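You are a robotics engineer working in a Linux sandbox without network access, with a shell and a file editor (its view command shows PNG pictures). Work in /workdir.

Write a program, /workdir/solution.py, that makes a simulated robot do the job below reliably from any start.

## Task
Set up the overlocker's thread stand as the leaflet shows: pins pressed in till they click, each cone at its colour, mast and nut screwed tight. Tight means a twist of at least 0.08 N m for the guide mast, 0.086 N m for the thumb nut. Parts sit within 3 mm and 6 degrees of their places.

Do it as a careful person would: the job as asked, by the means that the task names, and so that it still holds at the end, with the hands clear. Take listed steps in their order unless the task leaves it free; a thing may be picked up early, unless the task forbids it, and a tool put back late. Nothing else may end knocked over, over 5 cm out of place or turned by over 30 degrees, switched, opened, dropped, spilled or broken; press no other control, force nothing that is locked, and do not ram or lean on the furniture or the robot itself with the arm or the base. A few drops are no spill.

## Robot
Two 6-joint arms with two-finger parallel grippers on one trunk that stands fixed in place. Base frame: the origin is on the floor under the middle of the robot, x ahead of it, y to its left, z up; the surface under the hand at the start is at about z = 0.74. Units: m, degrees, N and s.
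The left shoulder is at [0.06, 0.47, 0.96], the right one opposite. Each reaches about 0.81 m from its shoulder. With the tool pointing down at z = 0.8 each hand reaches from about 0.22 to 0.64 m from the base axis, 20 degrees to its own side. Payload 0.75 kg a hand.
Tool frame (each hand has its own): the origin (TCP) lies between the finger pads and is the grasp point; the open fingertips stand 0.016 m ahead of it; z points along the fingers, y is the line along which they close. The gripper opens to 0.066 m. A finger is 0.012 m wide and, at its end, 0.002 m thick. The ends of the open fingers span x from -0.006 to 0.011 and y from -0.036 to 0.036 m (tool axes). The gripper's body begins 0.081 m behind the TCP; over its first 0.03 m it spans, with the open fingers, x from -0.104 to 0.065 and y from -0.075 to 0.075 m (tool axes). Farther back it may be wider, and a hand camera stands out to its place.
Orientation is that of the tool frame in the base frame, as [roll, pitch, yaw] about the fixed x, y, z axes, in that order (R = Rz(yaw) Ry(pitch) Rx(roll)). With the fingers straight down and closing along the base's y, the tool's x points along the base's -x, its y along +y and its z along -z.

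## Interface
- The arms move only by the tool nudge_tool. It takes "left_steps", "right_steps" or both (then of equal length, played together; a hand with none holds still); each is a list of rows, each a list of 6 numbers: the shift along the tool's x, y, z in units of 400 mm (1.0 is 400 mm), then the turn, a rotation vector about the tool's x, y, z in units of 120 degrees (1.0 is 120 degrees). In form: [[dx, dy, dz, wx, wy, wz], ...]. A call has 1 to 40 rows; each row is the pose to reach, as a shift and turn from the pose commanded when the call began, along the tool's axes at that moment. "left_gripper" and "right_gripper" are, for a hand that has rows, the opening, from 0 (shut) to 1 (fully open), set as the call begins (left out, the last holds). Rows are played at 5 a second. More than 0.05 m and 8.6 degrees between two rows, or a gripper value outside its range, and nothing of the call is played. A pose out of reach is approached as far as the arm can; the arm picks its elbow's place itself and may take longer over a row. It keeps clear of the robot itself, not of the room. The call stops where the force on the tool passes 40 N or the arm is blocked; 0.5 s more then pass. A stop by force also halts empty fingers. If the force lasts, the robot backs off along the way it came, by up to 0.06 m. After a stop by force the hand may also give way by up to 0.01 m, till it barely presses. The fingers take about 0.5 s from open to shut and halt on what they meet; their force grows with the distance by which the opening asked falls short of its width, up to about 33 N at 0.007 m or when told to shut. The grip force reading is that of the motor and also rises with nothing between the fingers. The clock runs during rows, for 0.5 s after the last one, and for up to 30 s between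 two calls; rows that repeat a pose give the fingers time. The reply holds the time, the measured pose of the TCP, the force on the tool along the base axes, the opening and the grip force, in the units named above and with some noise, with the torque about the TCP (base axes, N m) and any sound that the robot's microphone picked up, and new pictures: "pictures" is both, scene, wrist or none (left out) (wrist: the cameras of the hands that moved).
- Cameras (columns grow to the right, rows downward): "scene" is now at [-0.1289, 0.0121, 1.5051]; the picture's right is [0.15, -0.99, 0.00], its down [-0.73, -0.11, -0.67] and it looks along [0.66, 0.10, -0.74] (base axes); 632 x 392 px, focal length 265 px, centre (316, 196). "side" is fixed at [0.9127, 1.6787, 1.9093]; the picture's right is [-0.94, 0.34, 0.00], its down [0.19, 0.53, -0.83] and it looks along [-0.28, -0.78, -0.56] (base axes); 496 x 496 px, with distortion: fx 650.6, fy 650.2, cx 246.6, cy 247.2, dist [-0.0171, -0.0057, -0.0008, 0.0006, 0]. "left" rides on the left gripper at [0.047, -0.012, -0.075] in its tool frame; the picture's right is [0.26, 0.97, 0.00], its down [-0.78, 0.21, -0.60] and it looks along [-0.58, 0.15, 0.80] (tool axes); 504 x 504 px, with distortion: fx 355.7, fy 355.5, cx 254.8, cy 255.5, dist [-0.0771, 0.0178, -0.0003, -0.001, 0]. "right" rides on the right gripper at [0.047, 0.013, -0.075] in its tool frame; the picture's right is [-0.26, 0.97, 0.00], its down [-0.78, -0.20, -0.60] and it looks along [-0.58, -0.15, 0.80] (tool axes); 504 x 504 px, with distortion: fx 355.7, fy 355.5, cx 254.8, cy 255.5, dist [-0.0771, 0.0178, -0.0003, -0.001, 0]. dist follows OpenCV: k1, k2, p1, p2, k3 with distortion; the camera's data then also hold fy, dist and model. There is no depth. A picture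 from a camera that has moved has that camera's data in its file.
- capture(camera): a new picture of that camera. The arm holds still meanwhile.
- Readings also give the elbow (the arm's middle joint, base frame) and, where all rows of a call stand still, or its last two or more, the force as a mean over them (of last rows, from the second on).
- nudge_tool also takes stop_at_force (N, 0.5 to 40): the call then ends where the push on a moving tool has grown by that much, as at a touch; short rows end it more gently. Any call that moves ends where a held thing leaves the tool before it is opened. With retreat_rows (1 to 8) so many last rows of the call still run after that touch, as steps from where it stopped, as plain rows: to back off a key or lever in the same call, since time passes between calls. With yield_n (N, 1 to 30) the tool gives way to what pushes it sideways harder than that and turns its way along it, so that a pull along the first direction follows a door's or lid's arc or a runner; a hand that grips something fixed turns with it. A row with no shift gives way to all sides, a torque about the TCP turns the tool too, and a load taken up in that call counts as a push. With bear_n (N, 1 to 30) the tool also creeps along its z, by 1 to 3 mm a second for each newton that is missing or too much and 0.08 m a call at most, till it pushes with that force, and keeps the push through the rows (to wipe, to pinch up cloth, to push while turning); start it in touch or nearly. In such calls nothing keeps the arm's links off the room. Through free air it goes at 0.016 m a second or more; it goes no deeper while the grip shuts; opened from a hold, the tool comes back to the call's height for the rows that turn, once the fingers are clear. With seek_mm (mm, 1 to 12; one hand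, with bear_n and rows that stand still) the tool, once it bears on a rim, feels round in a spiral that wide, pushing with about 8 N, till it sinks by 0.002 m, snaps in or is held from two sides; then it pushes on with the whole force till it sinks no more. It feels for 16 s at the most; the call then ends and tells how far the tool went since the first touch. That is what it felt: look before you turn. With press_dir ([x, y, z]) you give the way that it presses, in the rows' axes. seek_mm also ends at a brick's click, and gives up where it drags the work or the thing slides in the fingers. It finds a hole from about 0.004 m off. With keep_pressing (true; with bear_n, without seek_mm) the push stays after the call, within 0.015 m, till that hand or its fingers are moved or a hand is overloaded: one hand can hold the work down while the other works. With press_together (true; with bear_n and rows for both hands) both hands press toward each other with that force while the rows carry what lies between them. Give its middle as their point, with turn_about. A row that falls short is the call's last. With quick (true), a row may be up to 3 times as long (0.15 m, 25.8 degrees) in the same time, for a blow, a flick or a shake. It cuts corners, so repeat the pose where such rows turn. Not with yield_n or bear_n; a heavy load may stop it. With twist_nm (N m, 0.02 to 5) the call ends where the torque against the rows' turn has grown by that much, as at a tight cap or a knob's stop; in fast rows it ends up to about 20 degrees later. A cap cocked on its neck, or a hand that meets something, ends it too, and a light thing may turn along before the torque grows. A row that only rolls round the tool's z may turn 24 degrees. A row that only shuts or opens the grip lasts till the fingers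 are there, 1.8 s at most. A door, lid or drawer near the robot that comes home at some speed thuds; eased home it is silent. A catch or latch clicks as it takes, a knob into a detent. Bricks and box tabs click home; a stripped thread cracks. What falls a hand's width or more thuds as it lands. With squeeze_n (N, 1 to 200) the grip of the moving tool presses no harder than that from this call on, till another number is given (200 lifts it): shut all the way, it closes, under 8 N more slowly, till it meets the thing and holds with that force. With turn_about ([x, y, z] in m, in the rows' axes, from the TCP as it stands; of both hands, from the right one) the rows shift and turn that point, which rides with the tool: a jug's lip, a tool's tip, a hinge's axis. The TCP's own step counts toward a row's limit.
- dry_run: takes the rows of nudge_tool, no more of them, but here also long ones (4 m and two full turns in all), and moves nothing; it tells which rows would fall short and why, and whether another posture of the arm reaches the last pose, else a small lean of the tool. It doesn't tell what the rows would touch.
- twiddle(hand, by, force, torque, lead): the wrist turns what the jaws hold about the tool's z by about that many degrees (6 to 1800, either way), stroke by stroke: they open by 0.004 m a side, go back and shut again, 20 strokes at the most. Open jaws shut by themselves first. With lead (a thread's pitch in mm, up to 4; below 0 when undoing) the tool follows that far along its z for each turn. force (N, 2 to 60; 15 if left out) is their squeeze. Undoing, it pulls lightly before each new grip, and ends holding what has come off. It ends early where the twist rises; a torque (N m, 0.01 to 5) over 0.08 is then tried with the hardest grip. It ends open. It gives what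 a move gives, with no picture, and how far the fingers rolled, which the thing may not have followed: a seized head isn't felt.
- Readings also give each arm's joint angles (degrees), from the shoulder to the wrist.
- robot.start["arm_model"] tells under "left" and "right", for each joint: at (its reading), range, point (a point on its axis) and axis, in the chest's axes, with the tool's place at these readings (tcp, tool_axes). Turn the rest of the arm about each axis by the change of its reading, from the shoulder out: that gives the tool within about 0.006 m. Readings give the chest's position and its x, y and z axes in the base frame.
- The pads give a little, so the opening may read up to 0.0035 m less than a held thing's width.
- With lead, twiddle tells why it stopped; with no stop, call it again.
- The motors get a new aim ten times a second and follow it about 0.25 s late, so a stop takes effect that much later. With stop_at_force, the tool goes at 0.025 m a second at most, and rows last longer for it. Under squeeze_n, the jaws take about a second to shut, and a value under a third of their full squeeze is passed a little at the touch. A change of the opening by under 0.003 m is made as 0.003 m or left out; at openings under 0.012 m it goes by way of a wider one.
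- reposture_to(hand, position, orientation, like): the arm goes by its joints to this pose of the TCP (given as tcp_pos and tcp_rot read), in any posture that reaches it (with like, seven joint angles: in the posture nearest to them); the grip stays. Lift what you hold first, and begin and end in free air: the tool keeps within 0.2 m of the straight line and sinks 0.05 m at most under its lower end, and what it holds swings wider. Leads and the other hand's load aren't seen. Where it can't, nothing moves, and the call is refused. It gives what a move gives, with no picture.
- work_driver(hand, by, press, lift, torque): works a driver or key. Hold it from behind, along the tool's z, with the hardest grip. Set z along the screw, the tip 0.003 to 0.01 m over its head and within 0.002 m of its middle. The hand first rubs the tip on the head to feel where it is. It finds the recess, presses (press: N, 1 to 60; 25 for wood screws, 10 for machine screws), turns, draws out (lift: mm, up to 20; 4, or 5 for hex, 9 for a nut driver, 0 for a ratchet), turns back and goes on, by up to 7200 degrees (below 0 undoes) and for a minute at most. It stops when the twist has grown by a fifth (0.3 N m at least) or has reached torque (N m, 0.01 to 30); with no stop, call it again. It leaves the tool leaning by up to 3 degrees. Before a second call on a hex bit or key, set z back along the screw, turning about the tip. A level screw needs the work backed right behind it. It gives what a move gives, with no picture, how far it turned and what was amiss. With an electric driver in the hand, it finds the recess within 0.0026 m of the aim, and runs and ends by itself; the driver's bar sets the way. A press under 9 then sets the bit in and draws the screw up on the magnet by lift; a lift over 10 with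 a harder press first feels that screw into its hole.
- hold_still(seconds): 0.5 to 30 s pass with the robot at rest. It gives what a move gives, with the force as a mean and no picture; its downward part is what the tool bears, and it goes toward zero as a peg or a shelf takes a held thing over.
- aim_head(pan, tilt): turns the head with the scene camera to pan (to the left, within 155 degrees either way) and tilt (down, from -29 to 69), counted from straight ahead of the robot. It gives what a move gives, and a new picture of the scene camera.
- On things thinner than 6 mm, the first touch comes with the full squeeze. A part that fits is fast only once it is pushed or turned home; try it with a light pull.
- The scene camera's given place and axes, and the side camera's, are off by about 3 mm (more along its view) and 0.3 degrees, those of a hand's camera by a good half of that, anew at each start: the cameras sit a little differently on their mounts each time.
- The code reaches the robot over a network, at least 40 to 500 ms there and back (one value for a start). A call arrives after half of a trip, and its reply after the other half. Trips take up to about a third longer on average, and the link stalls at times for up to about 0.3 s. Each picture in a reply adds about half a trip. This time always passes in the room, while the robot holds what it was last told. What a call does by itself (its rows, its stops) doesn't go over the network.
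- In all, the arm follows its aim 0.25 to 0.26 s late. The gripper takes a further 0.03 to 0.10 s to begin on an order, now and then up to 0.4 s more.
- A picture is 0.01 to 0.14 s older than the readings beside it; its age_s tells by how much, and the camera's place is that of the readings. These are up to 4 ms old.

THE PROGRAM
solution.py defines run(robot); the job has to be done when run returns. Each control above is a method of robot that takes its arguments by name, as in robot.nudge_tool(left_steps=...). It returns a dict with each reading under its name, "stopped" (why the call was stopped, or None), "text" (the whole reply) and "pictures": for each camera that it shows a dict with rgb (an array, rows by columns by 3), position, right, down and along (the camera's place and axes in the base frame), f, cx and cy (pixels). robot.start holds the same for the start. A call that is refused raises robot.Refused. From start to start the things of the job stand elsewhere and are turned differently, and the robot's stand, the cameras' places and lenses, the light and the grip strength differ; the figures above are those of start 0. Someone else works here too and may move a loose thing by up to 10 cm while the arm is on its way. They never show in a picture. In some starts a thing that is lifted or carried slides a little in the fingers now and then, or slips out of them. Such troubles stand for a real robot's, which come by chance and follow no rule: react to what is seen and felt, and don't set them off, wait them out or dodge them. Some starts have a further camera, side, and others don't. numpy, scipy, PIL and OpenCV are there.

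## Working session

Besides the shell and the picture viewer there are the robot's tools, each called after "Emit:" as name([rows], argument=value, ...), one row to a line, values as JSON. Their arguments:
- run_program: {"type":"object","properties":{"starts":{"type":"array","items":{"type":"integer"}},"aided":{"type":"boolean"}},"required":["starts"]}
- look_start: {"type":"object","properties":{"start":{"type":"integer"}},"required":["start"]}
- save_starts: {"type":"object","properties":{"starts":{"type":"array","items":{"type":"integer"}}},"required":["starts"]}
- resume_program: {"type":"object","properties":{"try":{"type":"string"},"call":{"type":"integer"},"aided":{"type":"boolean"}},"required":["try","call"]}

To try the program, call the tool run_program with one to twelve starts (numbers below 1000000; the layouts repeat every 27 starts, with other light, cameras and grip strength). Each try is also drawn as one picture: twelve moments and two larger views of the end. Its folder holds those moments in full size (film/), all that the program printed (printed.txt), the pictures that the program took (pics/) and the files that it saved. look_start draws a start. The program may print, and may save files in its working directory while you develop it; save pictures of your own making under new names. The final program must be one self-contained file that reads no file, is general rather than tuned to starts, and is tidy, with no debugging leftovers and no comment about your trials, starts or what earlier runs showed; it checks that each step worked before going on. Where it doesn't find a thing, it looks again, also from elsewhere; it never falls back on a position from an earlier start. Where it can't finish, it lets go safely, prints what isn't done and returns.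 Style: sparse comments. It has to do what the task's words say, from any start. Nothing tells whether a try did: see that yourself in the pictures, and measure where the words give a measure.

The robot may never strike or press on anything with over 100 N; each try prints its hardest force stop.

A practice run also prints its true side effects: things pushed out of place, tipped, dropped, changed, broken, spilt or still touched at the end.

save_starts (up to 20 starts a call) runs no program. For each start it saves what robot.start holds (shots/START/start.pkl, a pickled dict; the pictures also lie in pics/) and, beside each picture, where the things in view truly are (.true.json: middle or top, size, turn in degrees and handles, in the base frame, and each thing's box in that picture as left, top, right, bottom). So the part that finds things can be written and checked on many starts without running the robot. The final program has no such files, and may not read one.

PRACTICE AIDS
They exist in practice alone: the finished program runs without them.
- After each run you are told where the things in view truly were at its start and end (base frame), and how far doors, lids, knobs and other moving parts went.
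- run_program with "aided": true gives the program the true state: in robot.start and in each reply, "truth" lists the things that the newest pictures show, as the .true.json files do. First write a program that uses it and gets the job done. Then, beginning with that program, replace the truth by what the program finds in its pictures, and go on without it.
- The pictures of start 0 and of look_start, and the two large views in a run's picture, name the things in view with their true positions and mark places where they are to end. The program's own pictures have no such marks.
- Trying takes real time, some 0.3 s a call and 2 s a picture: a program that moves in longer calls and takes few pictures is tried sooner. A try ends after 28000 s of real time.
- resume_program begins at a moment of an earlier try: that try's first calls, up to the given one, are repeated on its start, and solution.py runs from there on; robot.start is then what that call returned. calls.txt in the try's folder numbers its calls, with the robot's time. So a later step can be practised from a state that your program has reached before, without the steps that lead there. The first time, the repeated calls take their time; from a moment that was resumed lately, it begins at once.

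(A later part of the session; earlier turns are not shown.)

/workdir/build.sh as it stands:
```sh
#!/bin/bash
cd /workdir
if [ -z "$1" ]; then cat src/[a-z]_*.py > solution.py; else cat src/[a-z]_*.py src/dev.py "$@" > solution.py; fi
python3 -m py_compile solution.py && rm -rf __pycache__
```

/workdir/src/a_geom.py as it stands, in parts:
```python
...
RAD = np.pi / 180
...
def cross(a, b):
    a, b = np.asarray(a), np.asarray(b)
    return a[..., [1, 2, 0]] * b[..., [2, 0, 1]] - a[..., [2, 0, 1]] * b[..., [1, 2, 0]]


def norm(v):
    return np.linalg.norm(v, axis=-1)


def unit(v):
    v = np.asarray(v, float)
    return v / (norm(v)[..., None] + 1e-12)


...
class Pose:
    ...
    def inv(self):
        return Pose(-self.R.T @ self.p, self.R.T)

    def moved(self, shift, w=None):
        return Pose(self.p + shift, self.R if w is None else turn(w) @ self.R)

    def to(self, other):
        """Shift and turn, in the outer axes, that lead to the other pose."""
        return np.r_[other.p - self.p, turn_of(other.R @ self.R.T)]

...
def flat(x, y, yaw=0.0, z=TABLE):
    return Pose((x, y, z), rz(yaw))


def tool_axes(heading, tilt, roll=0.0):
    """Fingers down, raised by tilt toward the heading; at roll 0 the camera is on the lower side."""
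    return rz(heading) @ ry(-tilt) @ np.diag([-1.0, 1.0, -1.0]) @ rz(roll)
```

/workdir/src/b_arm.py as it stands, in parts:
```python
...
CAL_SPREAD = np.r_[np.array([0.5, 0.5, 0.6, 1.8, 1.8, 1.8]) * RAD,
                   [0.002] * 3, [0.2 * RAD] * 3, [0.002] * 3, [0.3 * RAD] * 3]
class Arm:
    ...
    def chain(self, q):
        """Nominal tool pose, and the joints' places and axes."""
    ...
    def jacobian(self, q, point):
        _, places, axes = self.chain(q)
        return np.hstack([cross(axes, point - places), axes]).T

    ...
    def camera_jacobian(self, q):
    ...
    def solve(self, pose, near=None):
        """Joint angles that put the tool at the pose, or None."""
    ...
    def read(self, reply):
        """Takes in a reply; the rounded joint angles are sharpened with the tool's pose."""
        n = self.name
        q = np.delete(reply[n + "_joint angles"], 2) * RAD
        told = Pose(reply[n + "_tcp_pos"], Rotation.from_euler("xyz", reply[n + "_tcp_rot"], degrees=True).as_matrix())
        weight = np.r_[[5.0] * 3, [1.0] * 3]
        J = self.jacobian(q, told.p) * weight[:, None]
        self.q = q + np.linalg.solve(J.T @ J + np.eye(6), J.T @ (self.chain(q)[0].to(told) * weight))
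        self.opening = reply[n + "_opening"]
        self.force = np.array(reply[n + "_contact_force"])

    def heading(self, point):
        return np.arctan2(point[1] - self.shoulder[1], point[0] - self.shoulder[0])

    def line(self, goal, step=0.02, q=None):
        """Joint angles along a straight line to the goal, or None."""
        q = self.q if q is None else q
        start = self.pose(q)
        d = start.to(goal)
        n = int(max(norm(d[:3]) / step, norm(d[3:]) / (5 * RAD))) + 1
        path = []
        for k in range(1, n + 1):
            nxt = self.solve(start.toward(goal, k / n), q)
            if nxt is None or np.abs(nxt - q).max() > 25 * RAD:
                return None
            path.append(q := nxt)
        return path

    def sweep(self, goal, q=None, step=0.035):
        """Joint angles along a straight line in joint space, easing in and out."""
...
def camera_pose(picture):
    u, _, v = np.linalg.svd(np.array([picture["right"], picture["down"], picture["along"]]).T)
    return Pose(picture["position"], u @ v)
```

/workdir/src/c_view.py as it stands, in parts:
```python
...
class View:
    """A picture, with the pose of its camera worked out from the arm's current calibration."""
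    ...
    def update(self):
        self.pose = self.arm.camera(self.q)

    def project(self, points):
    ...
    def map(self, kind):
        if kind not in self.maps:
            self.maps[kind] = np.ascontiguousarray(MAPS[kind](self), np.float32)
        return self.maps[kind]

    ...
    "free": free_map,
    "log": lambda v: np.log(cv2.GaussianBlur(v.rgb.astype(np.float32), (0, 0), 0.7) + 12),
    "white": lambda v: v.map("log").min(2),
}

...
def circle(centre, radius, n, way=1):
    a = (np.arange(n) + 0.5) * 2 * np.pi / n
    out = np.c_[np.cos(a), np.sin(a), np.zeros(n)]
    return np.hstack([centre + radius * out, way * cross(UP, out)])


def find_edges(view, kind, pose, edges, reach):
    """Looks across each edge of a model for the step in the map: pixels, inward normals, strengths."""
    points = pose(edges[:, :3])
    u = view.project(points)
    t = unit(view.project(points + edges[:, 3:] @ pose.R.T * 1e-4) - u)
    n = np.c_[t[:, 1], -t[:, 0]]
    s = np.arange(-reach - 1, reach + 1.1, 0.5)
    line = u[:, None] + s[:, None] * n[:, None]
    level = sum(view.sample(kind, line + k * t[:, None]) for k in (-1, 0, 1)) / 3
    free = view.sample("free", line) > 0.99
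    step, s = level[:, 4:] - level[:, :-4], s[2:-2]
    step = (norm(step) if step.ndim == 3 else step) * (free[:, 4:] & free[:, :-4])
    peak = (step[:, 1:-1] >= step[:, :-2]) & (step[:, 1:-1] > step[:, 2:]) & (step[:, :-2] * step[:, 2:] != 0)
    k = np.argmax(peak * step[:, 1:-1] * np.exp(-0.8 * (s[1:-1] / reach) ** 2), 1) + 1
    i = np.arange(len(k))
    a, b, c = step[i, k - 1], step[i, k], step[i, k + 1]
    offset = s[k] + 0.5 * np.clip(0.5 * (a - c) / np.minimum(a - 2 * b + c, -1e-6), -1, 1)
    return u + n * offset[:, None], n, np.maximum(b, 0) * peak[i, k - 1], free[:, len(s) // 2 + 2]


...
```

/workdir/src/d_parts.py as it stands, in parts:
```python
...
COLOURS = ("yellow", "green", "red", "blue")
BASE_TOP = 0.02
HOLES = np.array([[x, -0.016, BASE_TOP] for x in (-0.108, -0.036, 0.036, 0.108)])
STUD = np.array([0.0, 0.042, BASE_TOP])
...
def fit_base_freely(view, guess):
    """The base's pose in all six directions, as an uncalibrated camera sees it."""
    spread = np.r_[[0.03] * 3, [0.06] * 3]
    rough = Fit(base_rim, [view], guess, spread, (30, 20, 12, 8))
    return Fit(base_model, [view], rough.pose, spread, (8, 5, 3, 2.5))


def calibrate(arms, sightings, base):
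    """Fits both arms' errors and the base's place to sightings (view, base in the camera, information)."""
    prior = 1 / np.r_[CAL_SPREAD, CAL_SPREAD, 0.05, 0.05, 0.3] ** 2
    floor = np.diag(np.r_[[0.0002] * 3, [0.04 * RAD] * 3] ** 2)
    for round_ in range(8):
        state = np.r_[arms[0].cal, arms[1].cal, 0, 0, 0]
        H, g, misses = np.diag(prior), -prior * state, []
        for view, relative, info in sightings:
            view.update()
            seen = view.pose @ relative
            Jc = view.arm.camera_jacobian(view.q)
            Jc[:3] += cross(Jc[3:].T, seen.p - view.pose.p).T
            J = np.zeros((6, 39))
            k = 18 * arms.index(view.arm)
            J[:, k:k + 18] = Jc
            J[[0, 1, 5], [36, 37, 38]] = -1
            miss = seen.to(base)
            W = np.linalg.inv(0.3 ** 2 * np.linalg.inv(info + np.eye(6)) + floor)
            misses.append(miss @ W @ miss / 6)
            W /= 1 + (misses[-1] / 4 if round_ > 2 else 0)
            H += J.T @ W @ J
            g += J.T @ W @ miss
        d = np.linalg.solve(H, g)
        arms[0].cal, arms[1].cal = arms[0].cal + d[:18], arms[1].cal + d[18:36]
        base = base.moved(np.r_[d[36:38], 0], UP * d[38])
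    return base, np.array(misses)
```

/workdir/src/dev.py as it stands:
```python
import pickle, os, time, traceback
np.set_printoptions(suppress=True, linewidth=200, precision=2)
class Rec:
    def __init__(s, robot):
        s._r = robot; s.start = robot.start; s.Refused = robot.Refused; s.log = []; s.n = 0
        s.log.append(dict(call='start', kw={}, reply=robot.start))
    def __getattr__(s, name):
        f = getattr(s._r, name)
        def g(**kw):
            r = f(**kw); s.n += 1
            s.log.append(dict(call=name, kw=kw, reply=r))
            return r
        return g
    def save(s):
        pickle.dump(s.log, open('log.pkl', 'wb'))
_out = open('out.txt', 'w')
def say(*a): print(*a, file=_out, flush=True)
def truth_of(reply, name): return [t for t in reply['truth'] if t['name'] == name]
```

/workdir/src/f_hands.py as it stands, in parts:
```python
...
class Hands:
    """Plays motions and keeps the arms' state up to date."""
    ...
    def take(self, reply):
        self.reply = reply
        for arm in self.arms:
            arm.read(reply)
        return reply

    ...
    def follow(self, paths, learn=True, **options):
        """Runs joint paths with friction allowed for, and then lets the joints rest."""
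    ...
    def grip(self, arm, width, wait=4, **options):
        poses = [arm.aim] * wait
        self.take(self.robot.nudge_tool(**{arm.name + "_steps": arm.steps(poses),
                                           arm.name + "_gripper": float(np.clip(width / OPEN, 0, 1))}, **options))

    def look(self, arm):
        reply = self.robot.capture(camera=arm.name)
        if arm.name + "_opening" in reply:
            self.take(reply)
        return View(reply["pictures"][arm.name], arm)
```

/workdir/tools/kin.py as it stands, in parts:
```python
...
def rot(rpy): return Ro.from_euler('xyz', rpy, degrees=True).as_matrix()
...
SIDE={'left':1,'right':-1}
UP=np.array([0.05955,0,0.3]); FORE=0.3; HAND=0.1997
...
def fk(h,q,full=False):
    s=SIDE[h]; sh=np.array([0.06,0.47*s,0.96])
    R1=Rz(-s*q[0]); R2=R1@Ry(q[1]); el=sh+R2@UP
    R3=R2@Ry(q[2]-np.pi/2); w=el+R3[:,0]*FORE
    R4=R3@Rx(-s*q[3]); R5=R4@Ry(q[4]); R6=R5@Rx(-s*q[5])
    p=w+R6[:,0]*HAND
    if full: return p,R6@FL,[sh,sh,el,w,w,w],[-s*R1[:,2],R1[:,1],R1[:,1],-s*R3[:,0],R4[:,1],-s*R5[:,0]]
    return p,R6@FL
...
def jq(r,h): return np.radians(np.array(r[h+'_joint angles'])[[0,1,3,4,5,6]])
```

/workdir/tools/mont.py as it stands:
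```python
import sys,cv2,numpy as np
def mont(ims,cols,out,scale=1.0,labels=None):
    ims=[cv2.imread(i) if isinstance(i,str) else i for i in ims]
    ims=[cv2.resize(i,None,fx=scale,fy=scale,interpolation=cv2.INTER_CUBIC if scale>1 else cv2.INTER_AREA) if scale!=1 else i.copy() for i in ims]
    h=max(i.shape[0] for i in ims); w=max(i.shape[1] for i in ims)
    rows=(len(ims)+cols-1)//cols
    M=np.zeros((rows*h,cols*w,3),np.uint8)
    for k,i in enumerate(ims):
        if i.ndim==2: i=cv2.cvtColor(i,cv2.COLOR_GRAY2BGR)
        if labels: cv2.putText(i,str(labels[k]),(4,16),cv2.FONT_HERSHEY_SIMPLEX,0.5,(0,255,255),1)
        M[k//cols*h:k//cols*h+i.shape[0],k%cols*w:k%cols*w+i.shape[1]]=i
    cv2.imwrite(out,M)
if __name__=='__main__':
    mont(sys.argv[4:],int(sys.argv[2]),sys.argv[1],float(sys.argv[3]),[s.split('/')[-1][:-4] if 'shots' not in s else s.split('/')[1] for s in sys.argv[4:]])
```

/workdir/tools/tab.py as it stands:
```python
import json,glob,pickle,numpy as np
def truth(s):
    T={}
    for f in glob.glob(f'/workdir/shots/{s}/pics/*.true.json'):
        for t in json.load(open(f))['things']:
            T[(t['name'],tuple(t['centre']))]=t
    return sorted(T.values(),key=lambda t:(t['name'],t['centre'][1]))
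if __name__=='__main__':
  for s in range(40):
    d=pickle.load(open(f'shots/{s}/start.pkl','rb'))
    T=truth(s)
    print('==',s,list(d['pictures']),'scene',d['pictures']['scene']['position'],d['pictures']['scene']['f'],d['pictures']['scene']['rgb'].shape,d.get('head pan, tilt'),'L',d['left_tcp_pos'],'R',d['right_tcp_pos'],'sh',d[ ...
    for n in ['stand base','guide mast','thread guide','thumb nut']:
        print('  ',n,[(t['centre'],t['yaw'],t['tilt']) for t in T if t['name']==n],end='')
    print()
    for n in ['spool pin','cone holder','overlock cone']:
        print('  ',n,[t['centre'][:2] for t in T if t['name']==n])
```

```bash
cd /workdir
python3 - <<'E'
s=open('src/d_parts.py').read()
a=s.index('def calibrate')
s=s[:a]+'''def calibrate(arms, sightings, bases):
    """Fits both arms' errors and the base's places to sightings (view, place, base in the camera, information)."""
    prior = 1 / np.r_[CAL_SPREAD, CAL_SPREAD, [0.05, 0.05, 0.3] * len(bases)] ** 2
    floor = np.diag(np.r_[[0.0002] * 3, [0.04 * RAD] * 3] ** 2)
    for round_ in range(8):
        state = np.r_[arms[0].cal, arms[1].cal, np.zeros(3 * len(bases))]
        H, g, misses = np.diag(prior), -prior * state, []
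        for view, place, relative, info in sightings:
            view.update()
            seen = view.pose @ relative
            Jc = view.arm.camera_jacobian(view.q)
            Jc[:3] += cross(Jc[3:].T, seen.p - view.pose.p).T
            J = np.zeros((6, len(prior)))
            k = 18 * arms.index(view.arm)
            J[:, k:k + 18] = Jc
            J[[0, 1, 5], 36 + 3 * place + np.arange(3)] = -1
            miss = seen.to(bases[place])
            W = np.linalg.inv(0.3 ** 2 * np.linalg.inv(info + np.eye(6)) + floor)
            misses.append(miss @ W @ miss / 6)
            W /= 1 + (misses[-1] / 4 if round_ > 2 else 0)
            H += J.T @ W @ J
            g += J.T @ W @ miss
        d = np.linalg.solve(H, g)
        arms[0].cal, arms[1].cal = arms[0].cal + d[:18], arms[1].cal + d[18:36]
        bases = [b.moved(np.r_[e[:2], 0], UP * e[2]) for b, e in zip(bases, d[36:].reshape(-1, 3))]
    return bases, np.array(misses)


'''
open('src/d_parts.py','w').write(s)
s=open('src/f_hands.py').read()
s=s.replace('''        reply = self.robot.capture(camera=arm.name)
        if arm.name + "_opening" in reply:
            self.take(reply)
        return View(reply["pictures"][arm.name], arm)
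''','''        picture = self.robot.capture(camera=arm.name)["pictures"][arm.name]
        arm.read_camera(picture)
        return View(picture, arm)

    def regain_aim(self, arm, q):
        """Goes to the joint angles by an absolute command, so that the commanded pose is known again."""
        pose = arm.chain(q)[0]
        self.take(self.robot.reposture_to(hand=arm.name, position=pose.p.tolist(), like=np.insert(q / RAD, 2, 0).tolist(),
                                          orientation=Rotation.from_matrix(pose.R).as_euler("xyz", degrees=True).tolist()))
        arm.aim = pose
''')
open('src/f_hands.py','w').write(s)
s=open('src/b_arm.py').read()
s=s.replace('''        weight = np.r_[[5.0] * 3, [1.0] * 3]
        J = self.jacobian(q, told.p) * weight[:, None]
        self.q = q + np.linalg.solve(J.T @ J + np.eye(6), J.T @ (self.chain(q)[0].to(told) * weight))
        self.opening = reply[n + "_opening"]
        self.force = np.array(reply[n + "_contact_force"])
''','''        self.sharpen(q, told, 1)
        self.opening = reply[n + "_opening"]
        self.force = np.array(reply[n + "_contact_force"])

    def read_camera(self, picture):
        self.sharpen(self.q, camera_pose(picture) @ self.mount.inv(), 3)

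    def sharpen(self, q, told, turn_weight):
        weight = np.r_[[6.0] * 3, [turn_weight] * 3]
        J = self.jacobian(q, told.p) * weight[:, None]
        self.q = q + np.linalg.solve(J.T @ J + 0.5 * np.eye(6), J.T @ (self.chain(q)[0].to(told) * weight))
''')
open('src/b_arm.py','w').write(s)
E
python3 - <<'E'
import sys,pickle; sys.path.insert(0,'tools')
from kin import *; from cam import *
np.set_printoptions(suppress=True,linewidth=200,precision=5)
for f in ['006_start0','006_start7','006_start12']:
  L=pickle.load(open(f'runs/{f}/log.pkl','rb'))
  for hh in SIDE:
    M=[];W=[];E=[]
    for r in L:
        if hh in r['pictures']:
            c=Cam(r['pictures'][hh]); R=rot(r[hh+'_tcp_rot']); M.append(R.T@(c.p-r[hh+'_tcp_pos'])); W.append(Ro.from_matrix(R.T@c.R).as_rotvec())
            p,R=fk(hh,jq(r,hh)); E.append(np.r_[R.T@(r[hh+'_tcp_pos']-p),r[hh+'_tcp_pos']-p])
    print(hh,np.mean(M,0),np.std(M,0),np.mean(W,0),np.std(W,0),np.mean(E,0))
for s in range(0,40,6):
    d=pickle.load(open(f'shots/{s}/start.pkl','rb')); c=Cam(d['pictures']['left']); R=rot(d['left_tcp_rot']); print(R.T@(c.p-d['left_tcp_pos']),Ro.from_matrix(R.T@c.R).as_rotvec(),c.K[0,0],c.rgb.shape,c.d)
E
```

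```text
left [ 0.04668 -0.01227 -0.07604] [0.00025 0.00025 0.00022] [-0.54335 -0.41863  1.26504] [0.0006  0.00061 0.00044] [-0.00008 -0.00002  0.00008  0.00004 -0.00005 -0.00007]
right [ 0.0473   0.01297 -0.07537] [0.00023 0.00019 0.00018] [-0.44799 -0.5827   1.75975] [0.0008  0.00072 0.00034] [-0.00013  0.00005 -0.00001  0.00002  0.00007  0.00008]
left [ 0.04696 -0.01281 -0.0759 ] [0.00021 0.00015 0.00018] [-0.54369 -0.41864  1.26407] [0.0007  0.00058 0.00047] [-0.00006 -0.00007 -0.00001  0.00003 -0.0001   0.00003]
right [ 0.04686  0.01235 -0.07522] [0.00016 0.00025 0.00018] [-0.44831 -0.58217  1.75909] [0.00065 0.0005  0.00057] [-0.00003 -0.00001  0.00003  0.00002  0.00001  0.     ]
left [ 0.0469  -0.01228 -0.07586] [0.00033 0.00015 0.00017] [-0.54249 -0.41911  1.26603] [0.0007  0.00081 0.00074] [-0.00003  0.00014  0.00008  0.00012  0.00008 -0.00005]
right [ 0.04734  0.01286 -0.07543] [0.00019 0.00017 0.00013] [-0.4474  -0.58272  1.76131] [0.00072 0.00067 0.0005 ] [-0.00009 -0.00007  0.00009  0.00008 -0.00003 -0.00005]
[ 0.04654 -0.01275 -0.07629] [-0.54326 -0.41918  1.26501] 355.7 (504, 504, 3) [-0.0771  0.0178 -0.0003 -0.001   0.    ]
[ 0.04774 -0.01218 -0.07632] [-0.54339 -0.41798  1.26482] 355.7 (504, 504, 3) [-0.0771  0.0178 -0.0003 -0.001   0.    ]
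[ 0.04697 -0.01245 -0.07596] [-0.54316 -0.4189   1.26728] 355.7 (504, 504, 3) [-0.0771  0.0178 -0.0003 -0.001   0.    ]
[ 0.04723 -0.01274 -0.07589] [-0.54245 -0.41888  1.26632] 355.7 (504, 504, 3) [-0.0771  0.0178 -0.0003 -0.001   0.    ]
[ 0.04747 -0.01214 -0.0762 ] [-0.54602 -0.41739  1.26345] 355.7 (504, 504, 3) [-0.0771  0.0178 -0.0003 -0.001   0.    ]
[ 0.04708 -0.01283 -0.07602] [-0.54416 -0.41921  1.2622 ] 355.7 (504, 504, 3) [-0.0771  0.0178 -0.0003 -0.001   0.    ]
[ 0.04677 -0.01273 -0.07631] [-0.54238 -0.41976  1.26486] 355.7 (504, 504, 3) [-0.0771  0.0178 -0.0003 -0.001   0.    ]
```

```bash
cd /workdir; python3 - <<'E'
s=open('src/f_hands.py').read()
s=s.replace('''        picture = self.robot.capture(camera=arm.name)["pictures"][arm.name]
        arm.read_camera(picture)
        return View(picture, arm)
''','''        return View(self.robot.capture(camera=arm.name)["pictures"][arm.name], arm)
''')
open('src/f_hands.py','w').write(s)
s=open('src/b_arm.py').read()
a=s.index('        self.sharpen(q, told, 1)'); b=s.index('    def heading')
s=s[:a]+'''        weight = np.r_[[3.5] * 3, [0.8] * 3]
        J = self.jacobian(q, told.p) * weight[:, None]
        self.q = q + np.linalg.solve(J.T @ J + np.eye(6), J.T @ (self.chain(q)[0].to(told) * weight))
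        self.opening = reply[n + "_opening"]
        self.force = np.array(reply[n + "_contact_force"])

'''+s[b:]
s=s.replace('''    def line(self''','''    def aimed(self, point, heading, tilt, distance, roll=0.0, above=0.0):
        """Tool pose from which the camera sees the point at that distance, just clear of the fingertips."""
        R = tool_axes(heading, tilt, roll)
        sight = unit(np.array([0.0, 0.0, 0.016]) - self.mount.p + [0.03 + above, self.mount.p[1] * 0.6, 0])
        return Pose(point - R @ (self.mount.p + sight * distance), R)

    def line(self''')
open('src/b_arm.py','w').write(s)
E
cat > tools/devcal.py <<'E'
def run(robot):
    robot = Rec(robot)
    try: main(robot)
    except Exception: say(traceback.format_exc()); print('EXC')
    robot.save()
def cal_views(arm, base, n, rng):
    C = []
    while len(C) < 150:
        c = base.p + np.r_[rng.uniform(-.03, .03, 2), .02]
        g = arm.aimed(c, arm.heading(c) + rng.uniform(-.7, .7), rng.uniform(-10, 55) * RAD, rng.uniform(.3, .5), rng.uniform(-1.6, 1.6))
        q = arm.solve(g)
        if q is None or g.p[2] < 1.01 or g.p[2] > 1.15 or q[4] < .3 or abs(q[3]) > 1.5 or g.p[1] * arm.side < 0.1: continue
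        C.append((q, arm.camera_jacobian(q) * np.r_[[1 / .0005] * 3, [1 / .0015] * 3][:, None]))
    P = np.diag(CAL_SPREAD ** 2); out = []
    for k in range(n):
        q, J = max(C, key=lambda c: np.linalg.slogdet(np.eye(6) + c[1] @ P @ c[1].T)[1])
        P = np.linalg.inv(np.linalg.inv(P) + J.T @ J); out.append(q)
    return sorted(out, key=lambda q: q[5])
def devcal(H, robot):
    B = truth_of(robot.start, 'stand base')[0]
    base = flat(*B['centre'][:2], B['yaw'] * RAD)
    rng = np.random.default_rng(0)
    for a in H.arms:
        H.regain_aim(a, a.solve(Pose([0.3, 0.35 * a.side, 1.08], tool_axes(0, 0))))
    Q = {a: cal_views(a, base, 5, rng) for a in H.arms}
    S = []
    for k in range(5):
        H.follow({a: a.sweep(Q[a][k]) for a in H.arms})
        for a in H.arms:
            v = H.look(a); f = fit_base_freely(v, base)
            if f.count > 100: S.append((v, 0, v.pose.inv() @ f.pose, f.info))
            say(a.name, f.count, round(f.share, 2), round(f.rms, 2), a.q / RAD)
        if S: (base,), m = calibrate(H.arms, S, [base])
    say(m, base.p * 1e3, base.yaw / RAD)
    for a in H.arms: say(a.cal[:6] / RAD, a.cal[6:9] * 1e3, a.cal[9:12] / RAD, a.cal[12:15] * 1e3, a.cal[15:] / RAD)
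    return base, S
E
cat > tools/e6.py <<'E'
def main(robot):
    H = Hands(robot); L, R = H.arms
    base, S = devcal(H, robot)
    V = {}
    def go(a, g):
        q = a.solve(g)
        if q is None: say('unreach', g.p); return False
        H.follow({a: a.sweep(q)}); return True
    def shot(a, name, c, head, tilt, d, roll=0, above=0):
        if go(a, a.aimed(np.array(c), head * RAD, tilt * RAD, d, roll * RAD, above)):
            V.setdefault(name, []).append(H.look(a)); say(name, a.pose().p)
    go(L, Pose([0.25, 0.4, 1.08], tool_axes(0, 0)))
    go(R, Pose([0.30, -0.05, 1.0], tool_axes(0, 0)))
    shot(L, 'grip', [0.3, -0.05, 1.09], -60, 65, 0.33, 0, -0.02); V['gripT'] = [(R.pose(), R.q, R.opening)]
    for yaw in (30, 75, 120, 165):
        go(R, Pose([0.30, -0.05, 1.0], tool_axes(yaw * RAD, 0)))
        V['grip'].append(H.look(L)); V['gripT'].append((R.pose(), R.q, R.opening))
    go(R, Pose([0.30, -0.05, 0.95], tool_axes(40 * RAD, 0)))
    go(L, Pose([0.25, 0.4, 1.05], tool_axes(0, 0)))
    for w in (0.066, 0.045, 0.03, 0.015, 0.005, 0.066):
        H.grip(R, w); H.grip(L, w); V.setdefault('fingR', []).append(H.look(R)); V.setdefault('fingL', []).append(H.look(L))
    shot(R, 'holder', [0.264, -0.054, 0.757], 63, 35, 0.15)
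    shot(R, 'holder', [0.264, -0.054, 0.757], 63, 0, 0.15)
    go(R, Pose([0.25, -0.2, 0.9], tool_axes(1, 0)))
    shot(R, 'nut', [0.274, -0.198, 0.75], 70, 0, 0.14)
    shot(R, 'nut', [0.274, -0.198, 0.75], 60, 30, 0.14)
    go(R, Pose([0.25, -0.25, 0.92], tool_axes(1, 0.3)))
    shot(R, 'cone', [0.37, -0.193, 0.81], 50, 40, 0.2)
    shot(R, 'cone', [0.37, -0.193, 0.81], 50, 0, 0.2)
    go(R, Pose([0.25, -0.3, 1.0], tool_axes(1, 0)))
    shot(L, 'guide', [0.368, 0.443, 0.76], 0, 0, 0.27)
    shot(L, 'guide', [0.40, 0.443, 0.76], 0, 0, 0.15)
    shot(L, 'guide', [0.39, 0.443, 0.76], -20, 25, 0.17)
    shot(L, 'rack', [0.557, 0.399, 0.80], 10, 40, 0.2)
    shot(L, 'rack', [0.58, 0.35, 0.79], -10, 40, 0.17)
    shot(L, 'rack', [0.598, 0.322, 0.86], -10, 50, 0.27, 0, -0.02)
    shot(L, 'rack', [0.598, 0.322, 0.95], -15, 50, 0.15)
    go(L, Pose([0.4, 0.25, 0.95], tool_axes(0, 0)))
    shot(L, 'stud', base(STUD), -45, 35, 0.15)
    go(L, Pose([0.35, 0.25, 0.95], tool_axes(0, 0)))
    pickle.dump((V, base, H.arms, S), open('views.pkl', 'wb'))
E
./build.sh tools/devcal.py tools/e6.py
```

```text
(no output)
```

Emit:
run_program(starts=[0], aided=true)

```text
start 0: the program ran to its end; ended at 181 s after 89 calls; force stops 0; side effects: none; picture: runs/009_start0/film.png
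truly, at the start (base frame, m): stand base middle [0.416, 0.091, 0.756], turned -89.0 degrees; cone holder middle [0.255, 0.361, 0.757], turned 75.0 degrees; overlock cone middle [0.638, -0.231, 0.792], turned 67.0 degrees; cone holder middle [0.59, 0.125, 0.757], turned -62.0 degrees; overlock cone middle [0.37, -0.193, 0.792], turned -140.0 degrees; cone holder middle [0.271, 0.171, 0.757], turned -123.0 degrees; overlock cone middle [0.393, -0.352, 0.792], turned 162.0 degrees; cone holder middle [0.264, -0.054, 0.757], turned 76.0 degrees; overlock cone middle [0.516, -0.202, 0.792], turned 60.0 degrees; thread guide middle [0.368, 0.443, 0.753], turned -85.0 degrees; spool pin middle [0.52, 0.47, 0.791], turned -62.0 degrees; spool pin middle [0.539, 0.435, 0.791], turned -62.0 degrees; spool pin middle [0.557, 0.399, 0.791], turned -62.0 degrees; spool pin middle [0.576, 0.364, 0.791], turned -62.0 degrees; guide mast middle [0.598, 0.322, 0.858], turned -62.0 degrees; thumb nut middle [0.274, -0.198, 0.75], turned 167.0 degrees
truly, at the end (base frame, m): stand base middle [0.416, 0.091, 0.756], turned -89.0 degrees; cone holder middle [0.255, 0.361, 0.757], turned 75.0 degrees; overlock cone middle [0.638, -0.231, 0.792], turned 67.0 degrees; cone holder middle [0.59, 0.125, 0.757], turned -62.0 degrees; overlock cone middle [0.37, -0.193, 0.792], turned -140.0 degrees; cone holder middle [0.271, 0.171, 0.757], turned -123.0 degrees; overlock cone middle [0.393, -0.352, 0.792], turned 162.0 degrees; cone holder middle [0.264, -0.054, 0.757], turned 76.0 degrees; overlock cone middle [0.516, -0.202, 0.792], turned 60.0 degrees; thread guide middle [0.368, 0.443, 0.753], turned -85.0 degrees; spool pin middle [0.52, 0.47, 0.791], turned -62.0 degrees; spool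 pin middle [0.539, 0.435, 0.791], turned -62.0 degrees; spool pin middle [0.557, 0.399, 0.791], turned -62.0 degrees; spool pin middle [0.576, 0.364, 0.791], turned -62.0 degrees; guide mast middle [0.598, 0.322, 0.858], turned -62.0 degrees; thumb nut middle [0.274, -0.198, 0.75], turned 167.0 degrees
EXC
```

```bash
cd /workdir; cut -c1-220 runs/009_start0/out.txt
```

```text
left 216 0.99 0.43 [  41.26   31.5    54.02    2.99   92.15 -114.41]
right 249 0.96 0.38 [  18.4    18.58   80.9    40.49   73.33 -158.3 ]
left 211 0.98 0.35 [ -2.75 -25.91 132.18  49.3   67.99  -9.29]
right 204 0.89 0.37 [ 34.01  27.07  45.39  20.12  92.71 -97.41]
left 243 0.94 0.37 [100.39 -10.1  107.59 -36.3   83.14  79.93]
right 223 0.93 0.38 [ 16.59   2.55 104.22  50.89  68.2   -7.58]
left 172 0.92 0.39 [ 96.23  -2.91 108.39 -45.48  73.89 168.02]
right 175 0.94 0.34 [ 94.52 -17.37 130.17 -54.89  50.48   4.31]
left 253 0.98 0.34 [-16.15   4.35 102.08  45.81  84.14 168.82]
right 190 0.91 0.38 [ 82.6  -18.8  125.31 -39.97  41.99 111.72]
[3.95 0.56 1.13 0.79 0.4  0.91 5.66 0.69 3.82 1.55] [416.34  90.67 740.  ] -88.57084262283378
[-0.69 -0.13 -0.07  2.23  0.2  -1.65] [-0.6   1.93  0.83] [-0.04  0.05  0.01] [0.54 0.32 2.85] [-0.19  0.35  0.25]
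[-0.17 -0.45  0.3   0.4  -0.64  0.12] [-3.62 -0.19  2.71] [-0.27 -0.04 -0.01] [-0.54 -0.32  2.95] [ 0.06  0.37 -0.06]
grip [0.18 0.16 1.12]
holder [ 0.26 -0.08  0.83]
holder [ 0.28 -0.04  0.83]
nut [ 0.29 -0.18  0.81]
nut [ 0.27 -0.21  0.82]
cone [ 0.33 -0.25  0.91]
cone [ 0.38 -0.19  0.93]
guide [0.37 0.44 0.95]
guide [0.42 0.45 0.83]
guide [0.37 0.45 0.85]
rack [0.49 0.39 0.9 ]
rack [0.53 0.36 0.87]
rack [0.43 0.35 0.93]
rack [0.56 0.34 1.01]
stud [0.44 0.11 0.83]
Traceback (most recent call last):
  File "solution.py", line 590, in run
    try: main(robot)
         ~~~~^^^^^^^
  File "solution.py", line 664, in main
    pickle.dump((V, base, H.arms, S), open('views.pkl', 'wb'))
    ~~~~~~~~~~~^^^^^^^^^^^^^^^^^^^^^^^^^^^^^^^^^^^^^^^^^^^^^^^
_pickle.PicklingError: Can't pickle <class '<run_path>.View'>: import of module '<run_path>' failed
```

```bash
cd /workdir; python3 - <<'E'
s=open('src/c_view.py').read()
s=s.replace('''    "log": lambda v: np.log(cv2.GaussianBlur(v.rgb.astype(np.float32), (0, 0), 0.7) + 12),
    "white": lambda v: v.map("log").min(2),
''','''    "rgb": lambda v: cv2.GaussianBlur(v.rgb.astype(np.float32), (0, 0), 0.6),
    "white": lambda v: v.map("rgb").min(2),
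''')
s=s.replace('''    return u + n * offset[:, None], n, np.maximum(b, 0) * peak[i, k - 1], free[:, len(s) // 2 + 2]
''','''    ground = level[i, k + 2]
    ground = (norm(ground) if ground.ndim == 2 else np.abs(ground)) + 15
    return u + n * offset[:, None], n, np.maximum(b, 0) * peak[i, k - 1] / ground, free[:, len(s) // 2 + 2]
''')
open('src/c_view.py','w').write(s)
s=open('src/dev.py').read()
s+='''import sys, types
def _register():
    m = sys.modules.get('sol') or types.ModuleType('sol'); sys.modules['sol'] = m
    for k, v in list(globals().items()):
        if isinstance(v, (type, types.FunctionType)) and v.__module__ in (__name__, 'sol'):
            v.__module__ = 'sol'; setattr(m, k, v)
def dump(obj, name):
    _register(); pickle.dump(obj, open(name, 'wb'))
def load(name):
    _register(); return pickle.load(open(name, 'rb'))
View.__getstate__ = lambda s: dict(s.__dict__, maps={})
'''
open('src/dev.py','w').write(s)
E
sed -i "s/pickle.dump((V, base, H.arms, S), open('views.pkl', 'wb'))/dump((V, base, H.arms, S), 'views.pkl')/" tools/e6.py
cat > tools/off.py <<'E'
"""offline: from off import * gives the program's names"""
import glob,os,sys,pickle
sys.path.insert(0,'/workdir/tools')
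os.makedirs('/tmp/off',exist_ok=True); _c=os.getcwd(); os.chdir('/tmp/off')
for _f in sorted(glob.glob('/workdir/src/[a-z]_*.py'))+['/workdir/src/dev.py']:
    exec(compile(open(_f).read(),_f,'exec'))
os.chdir(_c); _out=sys.stdout
from mont import mont
from tab import truth
def use(*fs):
    for f in fs: exec(compile(open(f).read(),f,'exec'),globals())
    return globals()
class Replay:
    class Refused(Exception): pass
    def __init__(s,run): s.L=pickle.load(open(f'/workdir/runs/{run}/log.pkl','rb')); s.start=s.L[0]['reply']; s.n=0
    def __getattr__(s,name):
        def g(**kw):
            s.n+=1; assert s.L[s.n]['call']==name,(s.n,name,s.L[s.n]['call']); return s.L[s.n]['reply']
        return g
def grid(v,o,ex,ey,nx,ny,res,major=0.01):
    """rectified view on a plane with a grid; centre at o"""
    gx,gy=np.meshgrid(np.arange(-nx,nx)*res,-np.arange(-ny,ny)*res)
    u=v.project(np.array(o)+gx[...,None]*ex+gy[...,None]*ey).astype(np.float32)
    im=cv2.remap(v.rgb[:,:,::-1],u[...,0],u[...,1],cv2.INTER_CUBIC)
    m=int(round(major/res))
    im[ny%m::m,::4]=(255,160,0); im[::4,nx%m::m]=(255,160,0); im[ny,::2]=(0,255,0); im[::2,nx]=(0,255,0)
    return im
def overlay(v,model,pose,scale=2,im=None,col=(255,0,255)):
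    if im is None: im=cv2.resize(v.rgb[:,:,::-1],None,fx=scale,fy=scale,interpolation=cv2.INTER_CUBIC)
    for kind,e in model(pose.inv()(v.pose.p)):
        for u in v.project(pose(e[:,:3])): cv2.circle(im,tuple(np.round((u+.5)*scale-.5).astype(int).tolist()),1,col,-1)
    return im
def gam(im,g=.55): return (255*(im/255.)**g).astype(np.uint8)
E
python3 - <<'E'
import sys; sys.path.insert(0,'tools')
from off import *
G=use('tools/devcal.py','tools/e6.py')
os.chdir('/workdir/runs/009_start0')
G['main'](Replay('009_start0'))
V,base,arms,S=load('views.pkl'); os.chdir('/workdir')
ims=[]
for v,(T,q,o) in zip(V['grip'],V['gripT']):
    d=T.R.T@(T.p-v.pose.p); print(d)
    ax=T.R[:,0] if abs(d[1])>abs(d[0]) else T.R[:,1]
    ims.append(gam(grid(v,T.p-T.axis*.1,ax,-T.axis,300,300,.0005,.02)))
mont(ims,3,'v/a.png')
E
```

```text
left 218 1.0 0.17 [  41.26   31.5    54.02    2.99   92.15 -114.41]
right 259 1.0 0.21 [  18.4    18.58   80.9    40.49   73.33 -158.3 ]
left 214 1.0 0.16 [ -2.75 -25.91 132.18  49.3   67.99  -9.29]
right 228 1.0 0.24 [ 34.01  27.07  45.39  20.12  92.71 -97.41]
left 258 1.0 0.23 [100.39 -10.1  107.59 -36.3   83.14  79.93]
right 239 0.99 0.21 [ 16.59   2.55 104.22  50.89  68.2   -7.58]
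left 186 1.0 0.21 [ 96.23  -2.91 108.39 -45.48  73.89 168.02]
right 186 0.99 0.21 [ 94.52 -17.37 130.17 -54.89  50.48   4.31]
left 259 1.0 0.19 [-16.15   4.35 102.08  45.81  84.14 168.82]
right 207 0.99 0.23 [ 82.6  -18.8  125.31 -39.97  41.99 111.72]
[0.48 0.25 0.33 0.56 0.38 0.48 0.84 0.26 0.14 0.28] [416.48  89.81 740.  ] -88.61212367156406
[-0.58 -0.02 -0.14  2.24  0.18 -1.51] [ 0.2   2.01 -0.13] [-0.02 -0.02  0.  ] [0.45 0.46 2.35] [-0.11  0.1   0.21]
[-0.13 -0.27  0.19  0.4  -0.59  0.24] [-2.93 -0.04 -0.86] [-0.28 -0.08 -0.  ] [-0.45 -0.46  2.2 ] [-0.01  0.16 -0.05]
grip [0.17 0.16 1.12]
holder [ 0.26 -0.08  0.83]
holder [ 0.28 -0.04  0.83]
nut [ 0.29 -0.18  0.81]
nut [ 0.27 -0.21  0.82]
cone [ 0.33 -0.25  0.91]
cone [ 0.38 -0.19  0.93]
guide [0.37 0.44 0.95]
guide [0.42 0.45 0.83]
guide [0.37 0.45 0.85]
rack [0.49 0.39 0.9 ]
rack [0.53 0.36 0.87]
rack [0.43 0.35 0.93]
rack [0.56 0.34 1.01]
stud [0.44 0.11 0.83]
[-0.18 -0.28  0.11]
[-0.02 -0.33  0.11]
[ 0.22 -0.24  0.11]
[ 0.33 -0.02  0.11]
[0.24 0.22 0.11]
```

View /workdir/v/a.png

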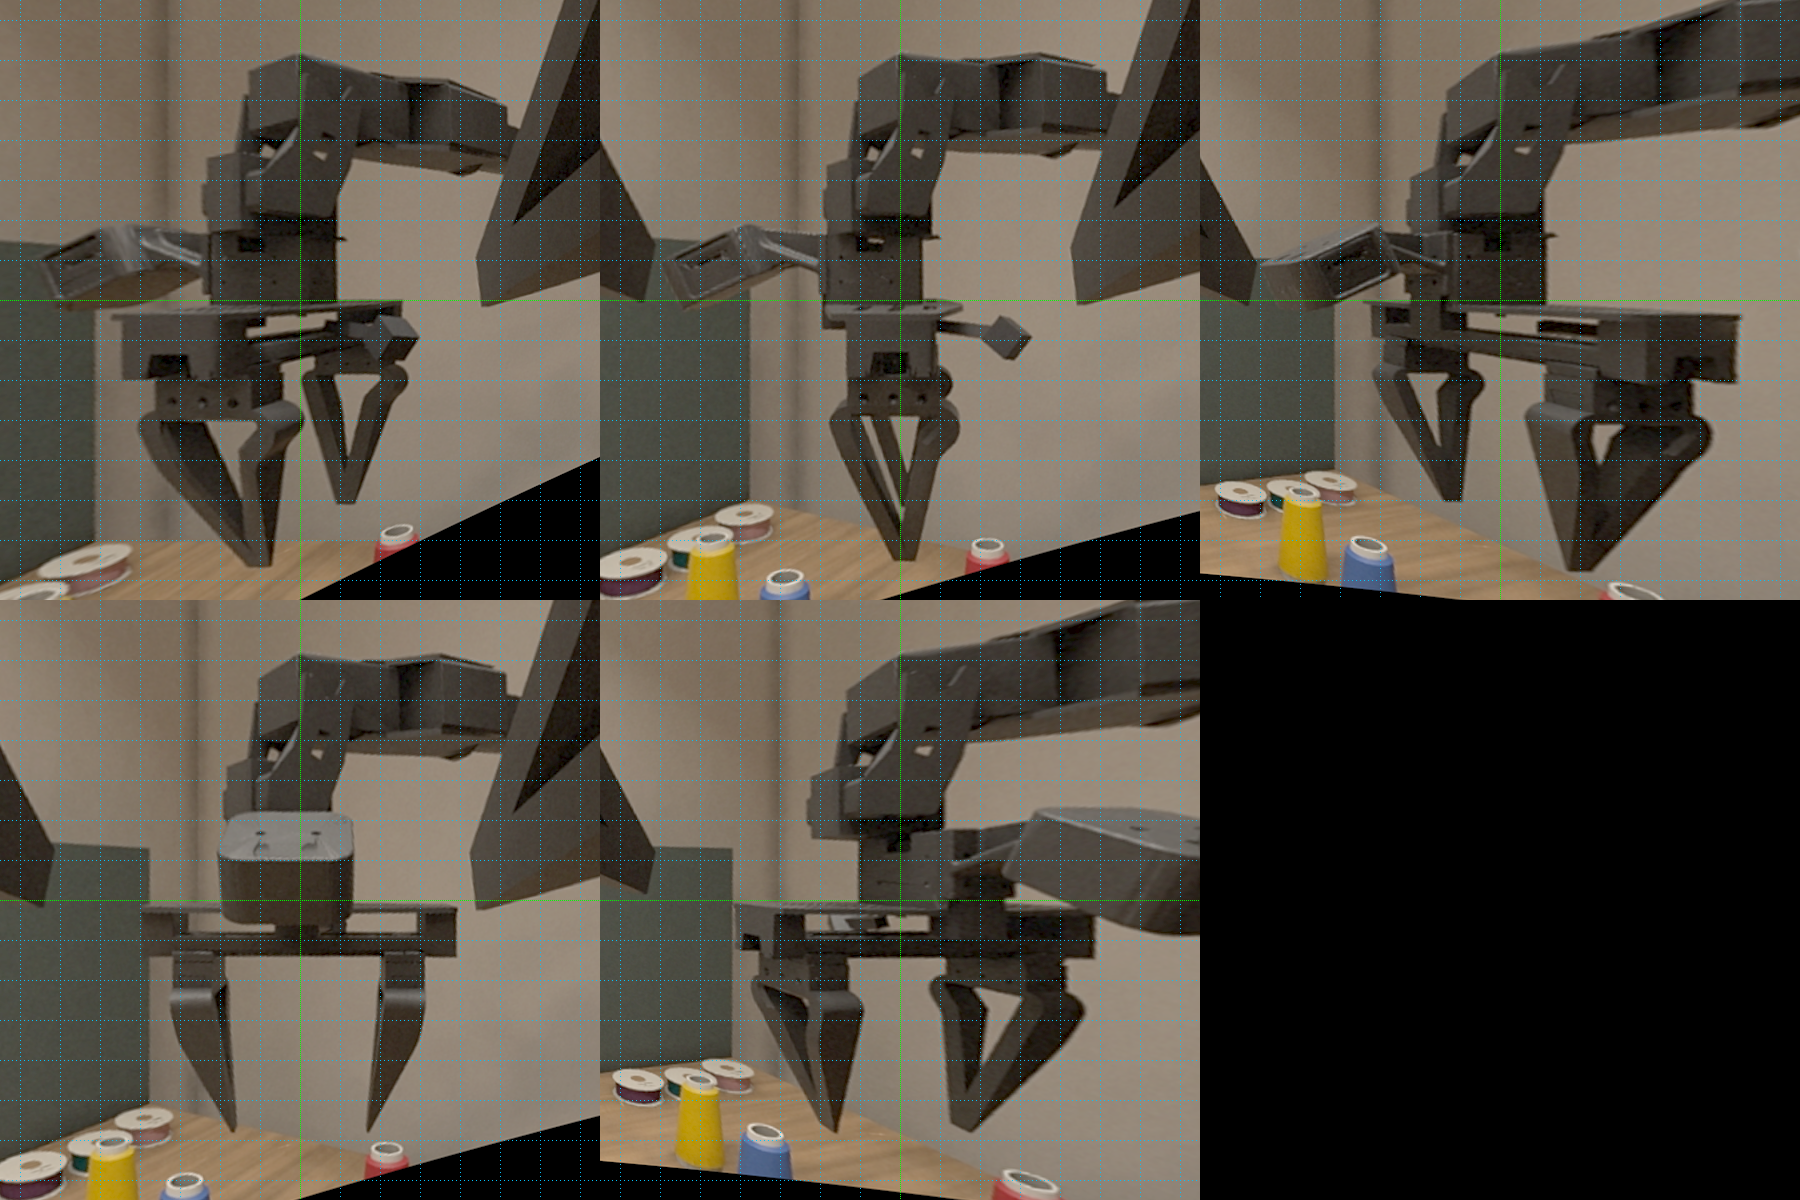

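```bash
cd /workdir; sed -i 's/^BASE_TOP = 0.02$/BASE_TOP = 0.018/' src/d_parts.py; python3 - <<'E'
import sys; sys.path.insert(0,'tools')
from off import *
import off
G=use('tools/devcal.py','tools/e6.py'); G['say']=lambda *a:None
os.chdir('/workdir/runs/009_start0')
G['main'](Replay('009_start0'))
V,base,arms,S=load('views.pkl'); os.chdir('/workdir')
for a in arms: print(a.cal[12:15])
def side(v,c,z,n,res,major=.01):
    d=np.r_[np.array(c[:2])-v.pose.p[:2],0]; ex=unit(cross(d,UP)); print('elev',np.arctan2(v.pose.p[2]-z,norm(d))/RAD)
    return gam(grid(v,np.r_[c[:2],z],ex,UP,n,n,res,major),.7)
ims=[side(V['holder'][0],[.264,-.054],.76,250,.0002),side(V['nut'][1],[.274,-.198],.75,250,.000125,.005),side(V['cone'][0],[.37,-.193],.79,250,.0004),side(V['stud'][0],base(STUD),.76,250,.0001,.005),
 side(V['rack'][1],[.598,.322],.78,250,.0002),side(V['rack'][3],[.598,.322],.95,250,.000125,.005),side(V['rack'][0],[.557,.399],.79,250,.00025)]
ims.append(grid(V['guide'][1],[.39,.443,.762],np.array([0,-1.,0]),np.array([1.,0,0]),250,250,.00025))
mont(ims,4,'v/a.png')
E
```

```text
[0. 0. 0.]
[-0. -0.  0.]
elev 43.74961920790496
elev 50.13722743017653
elev 43.447470069975395
elev 43.383740406565074
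elev 36.756968545208956
elev 28.514439113666423
elev 42.18016502319103
```

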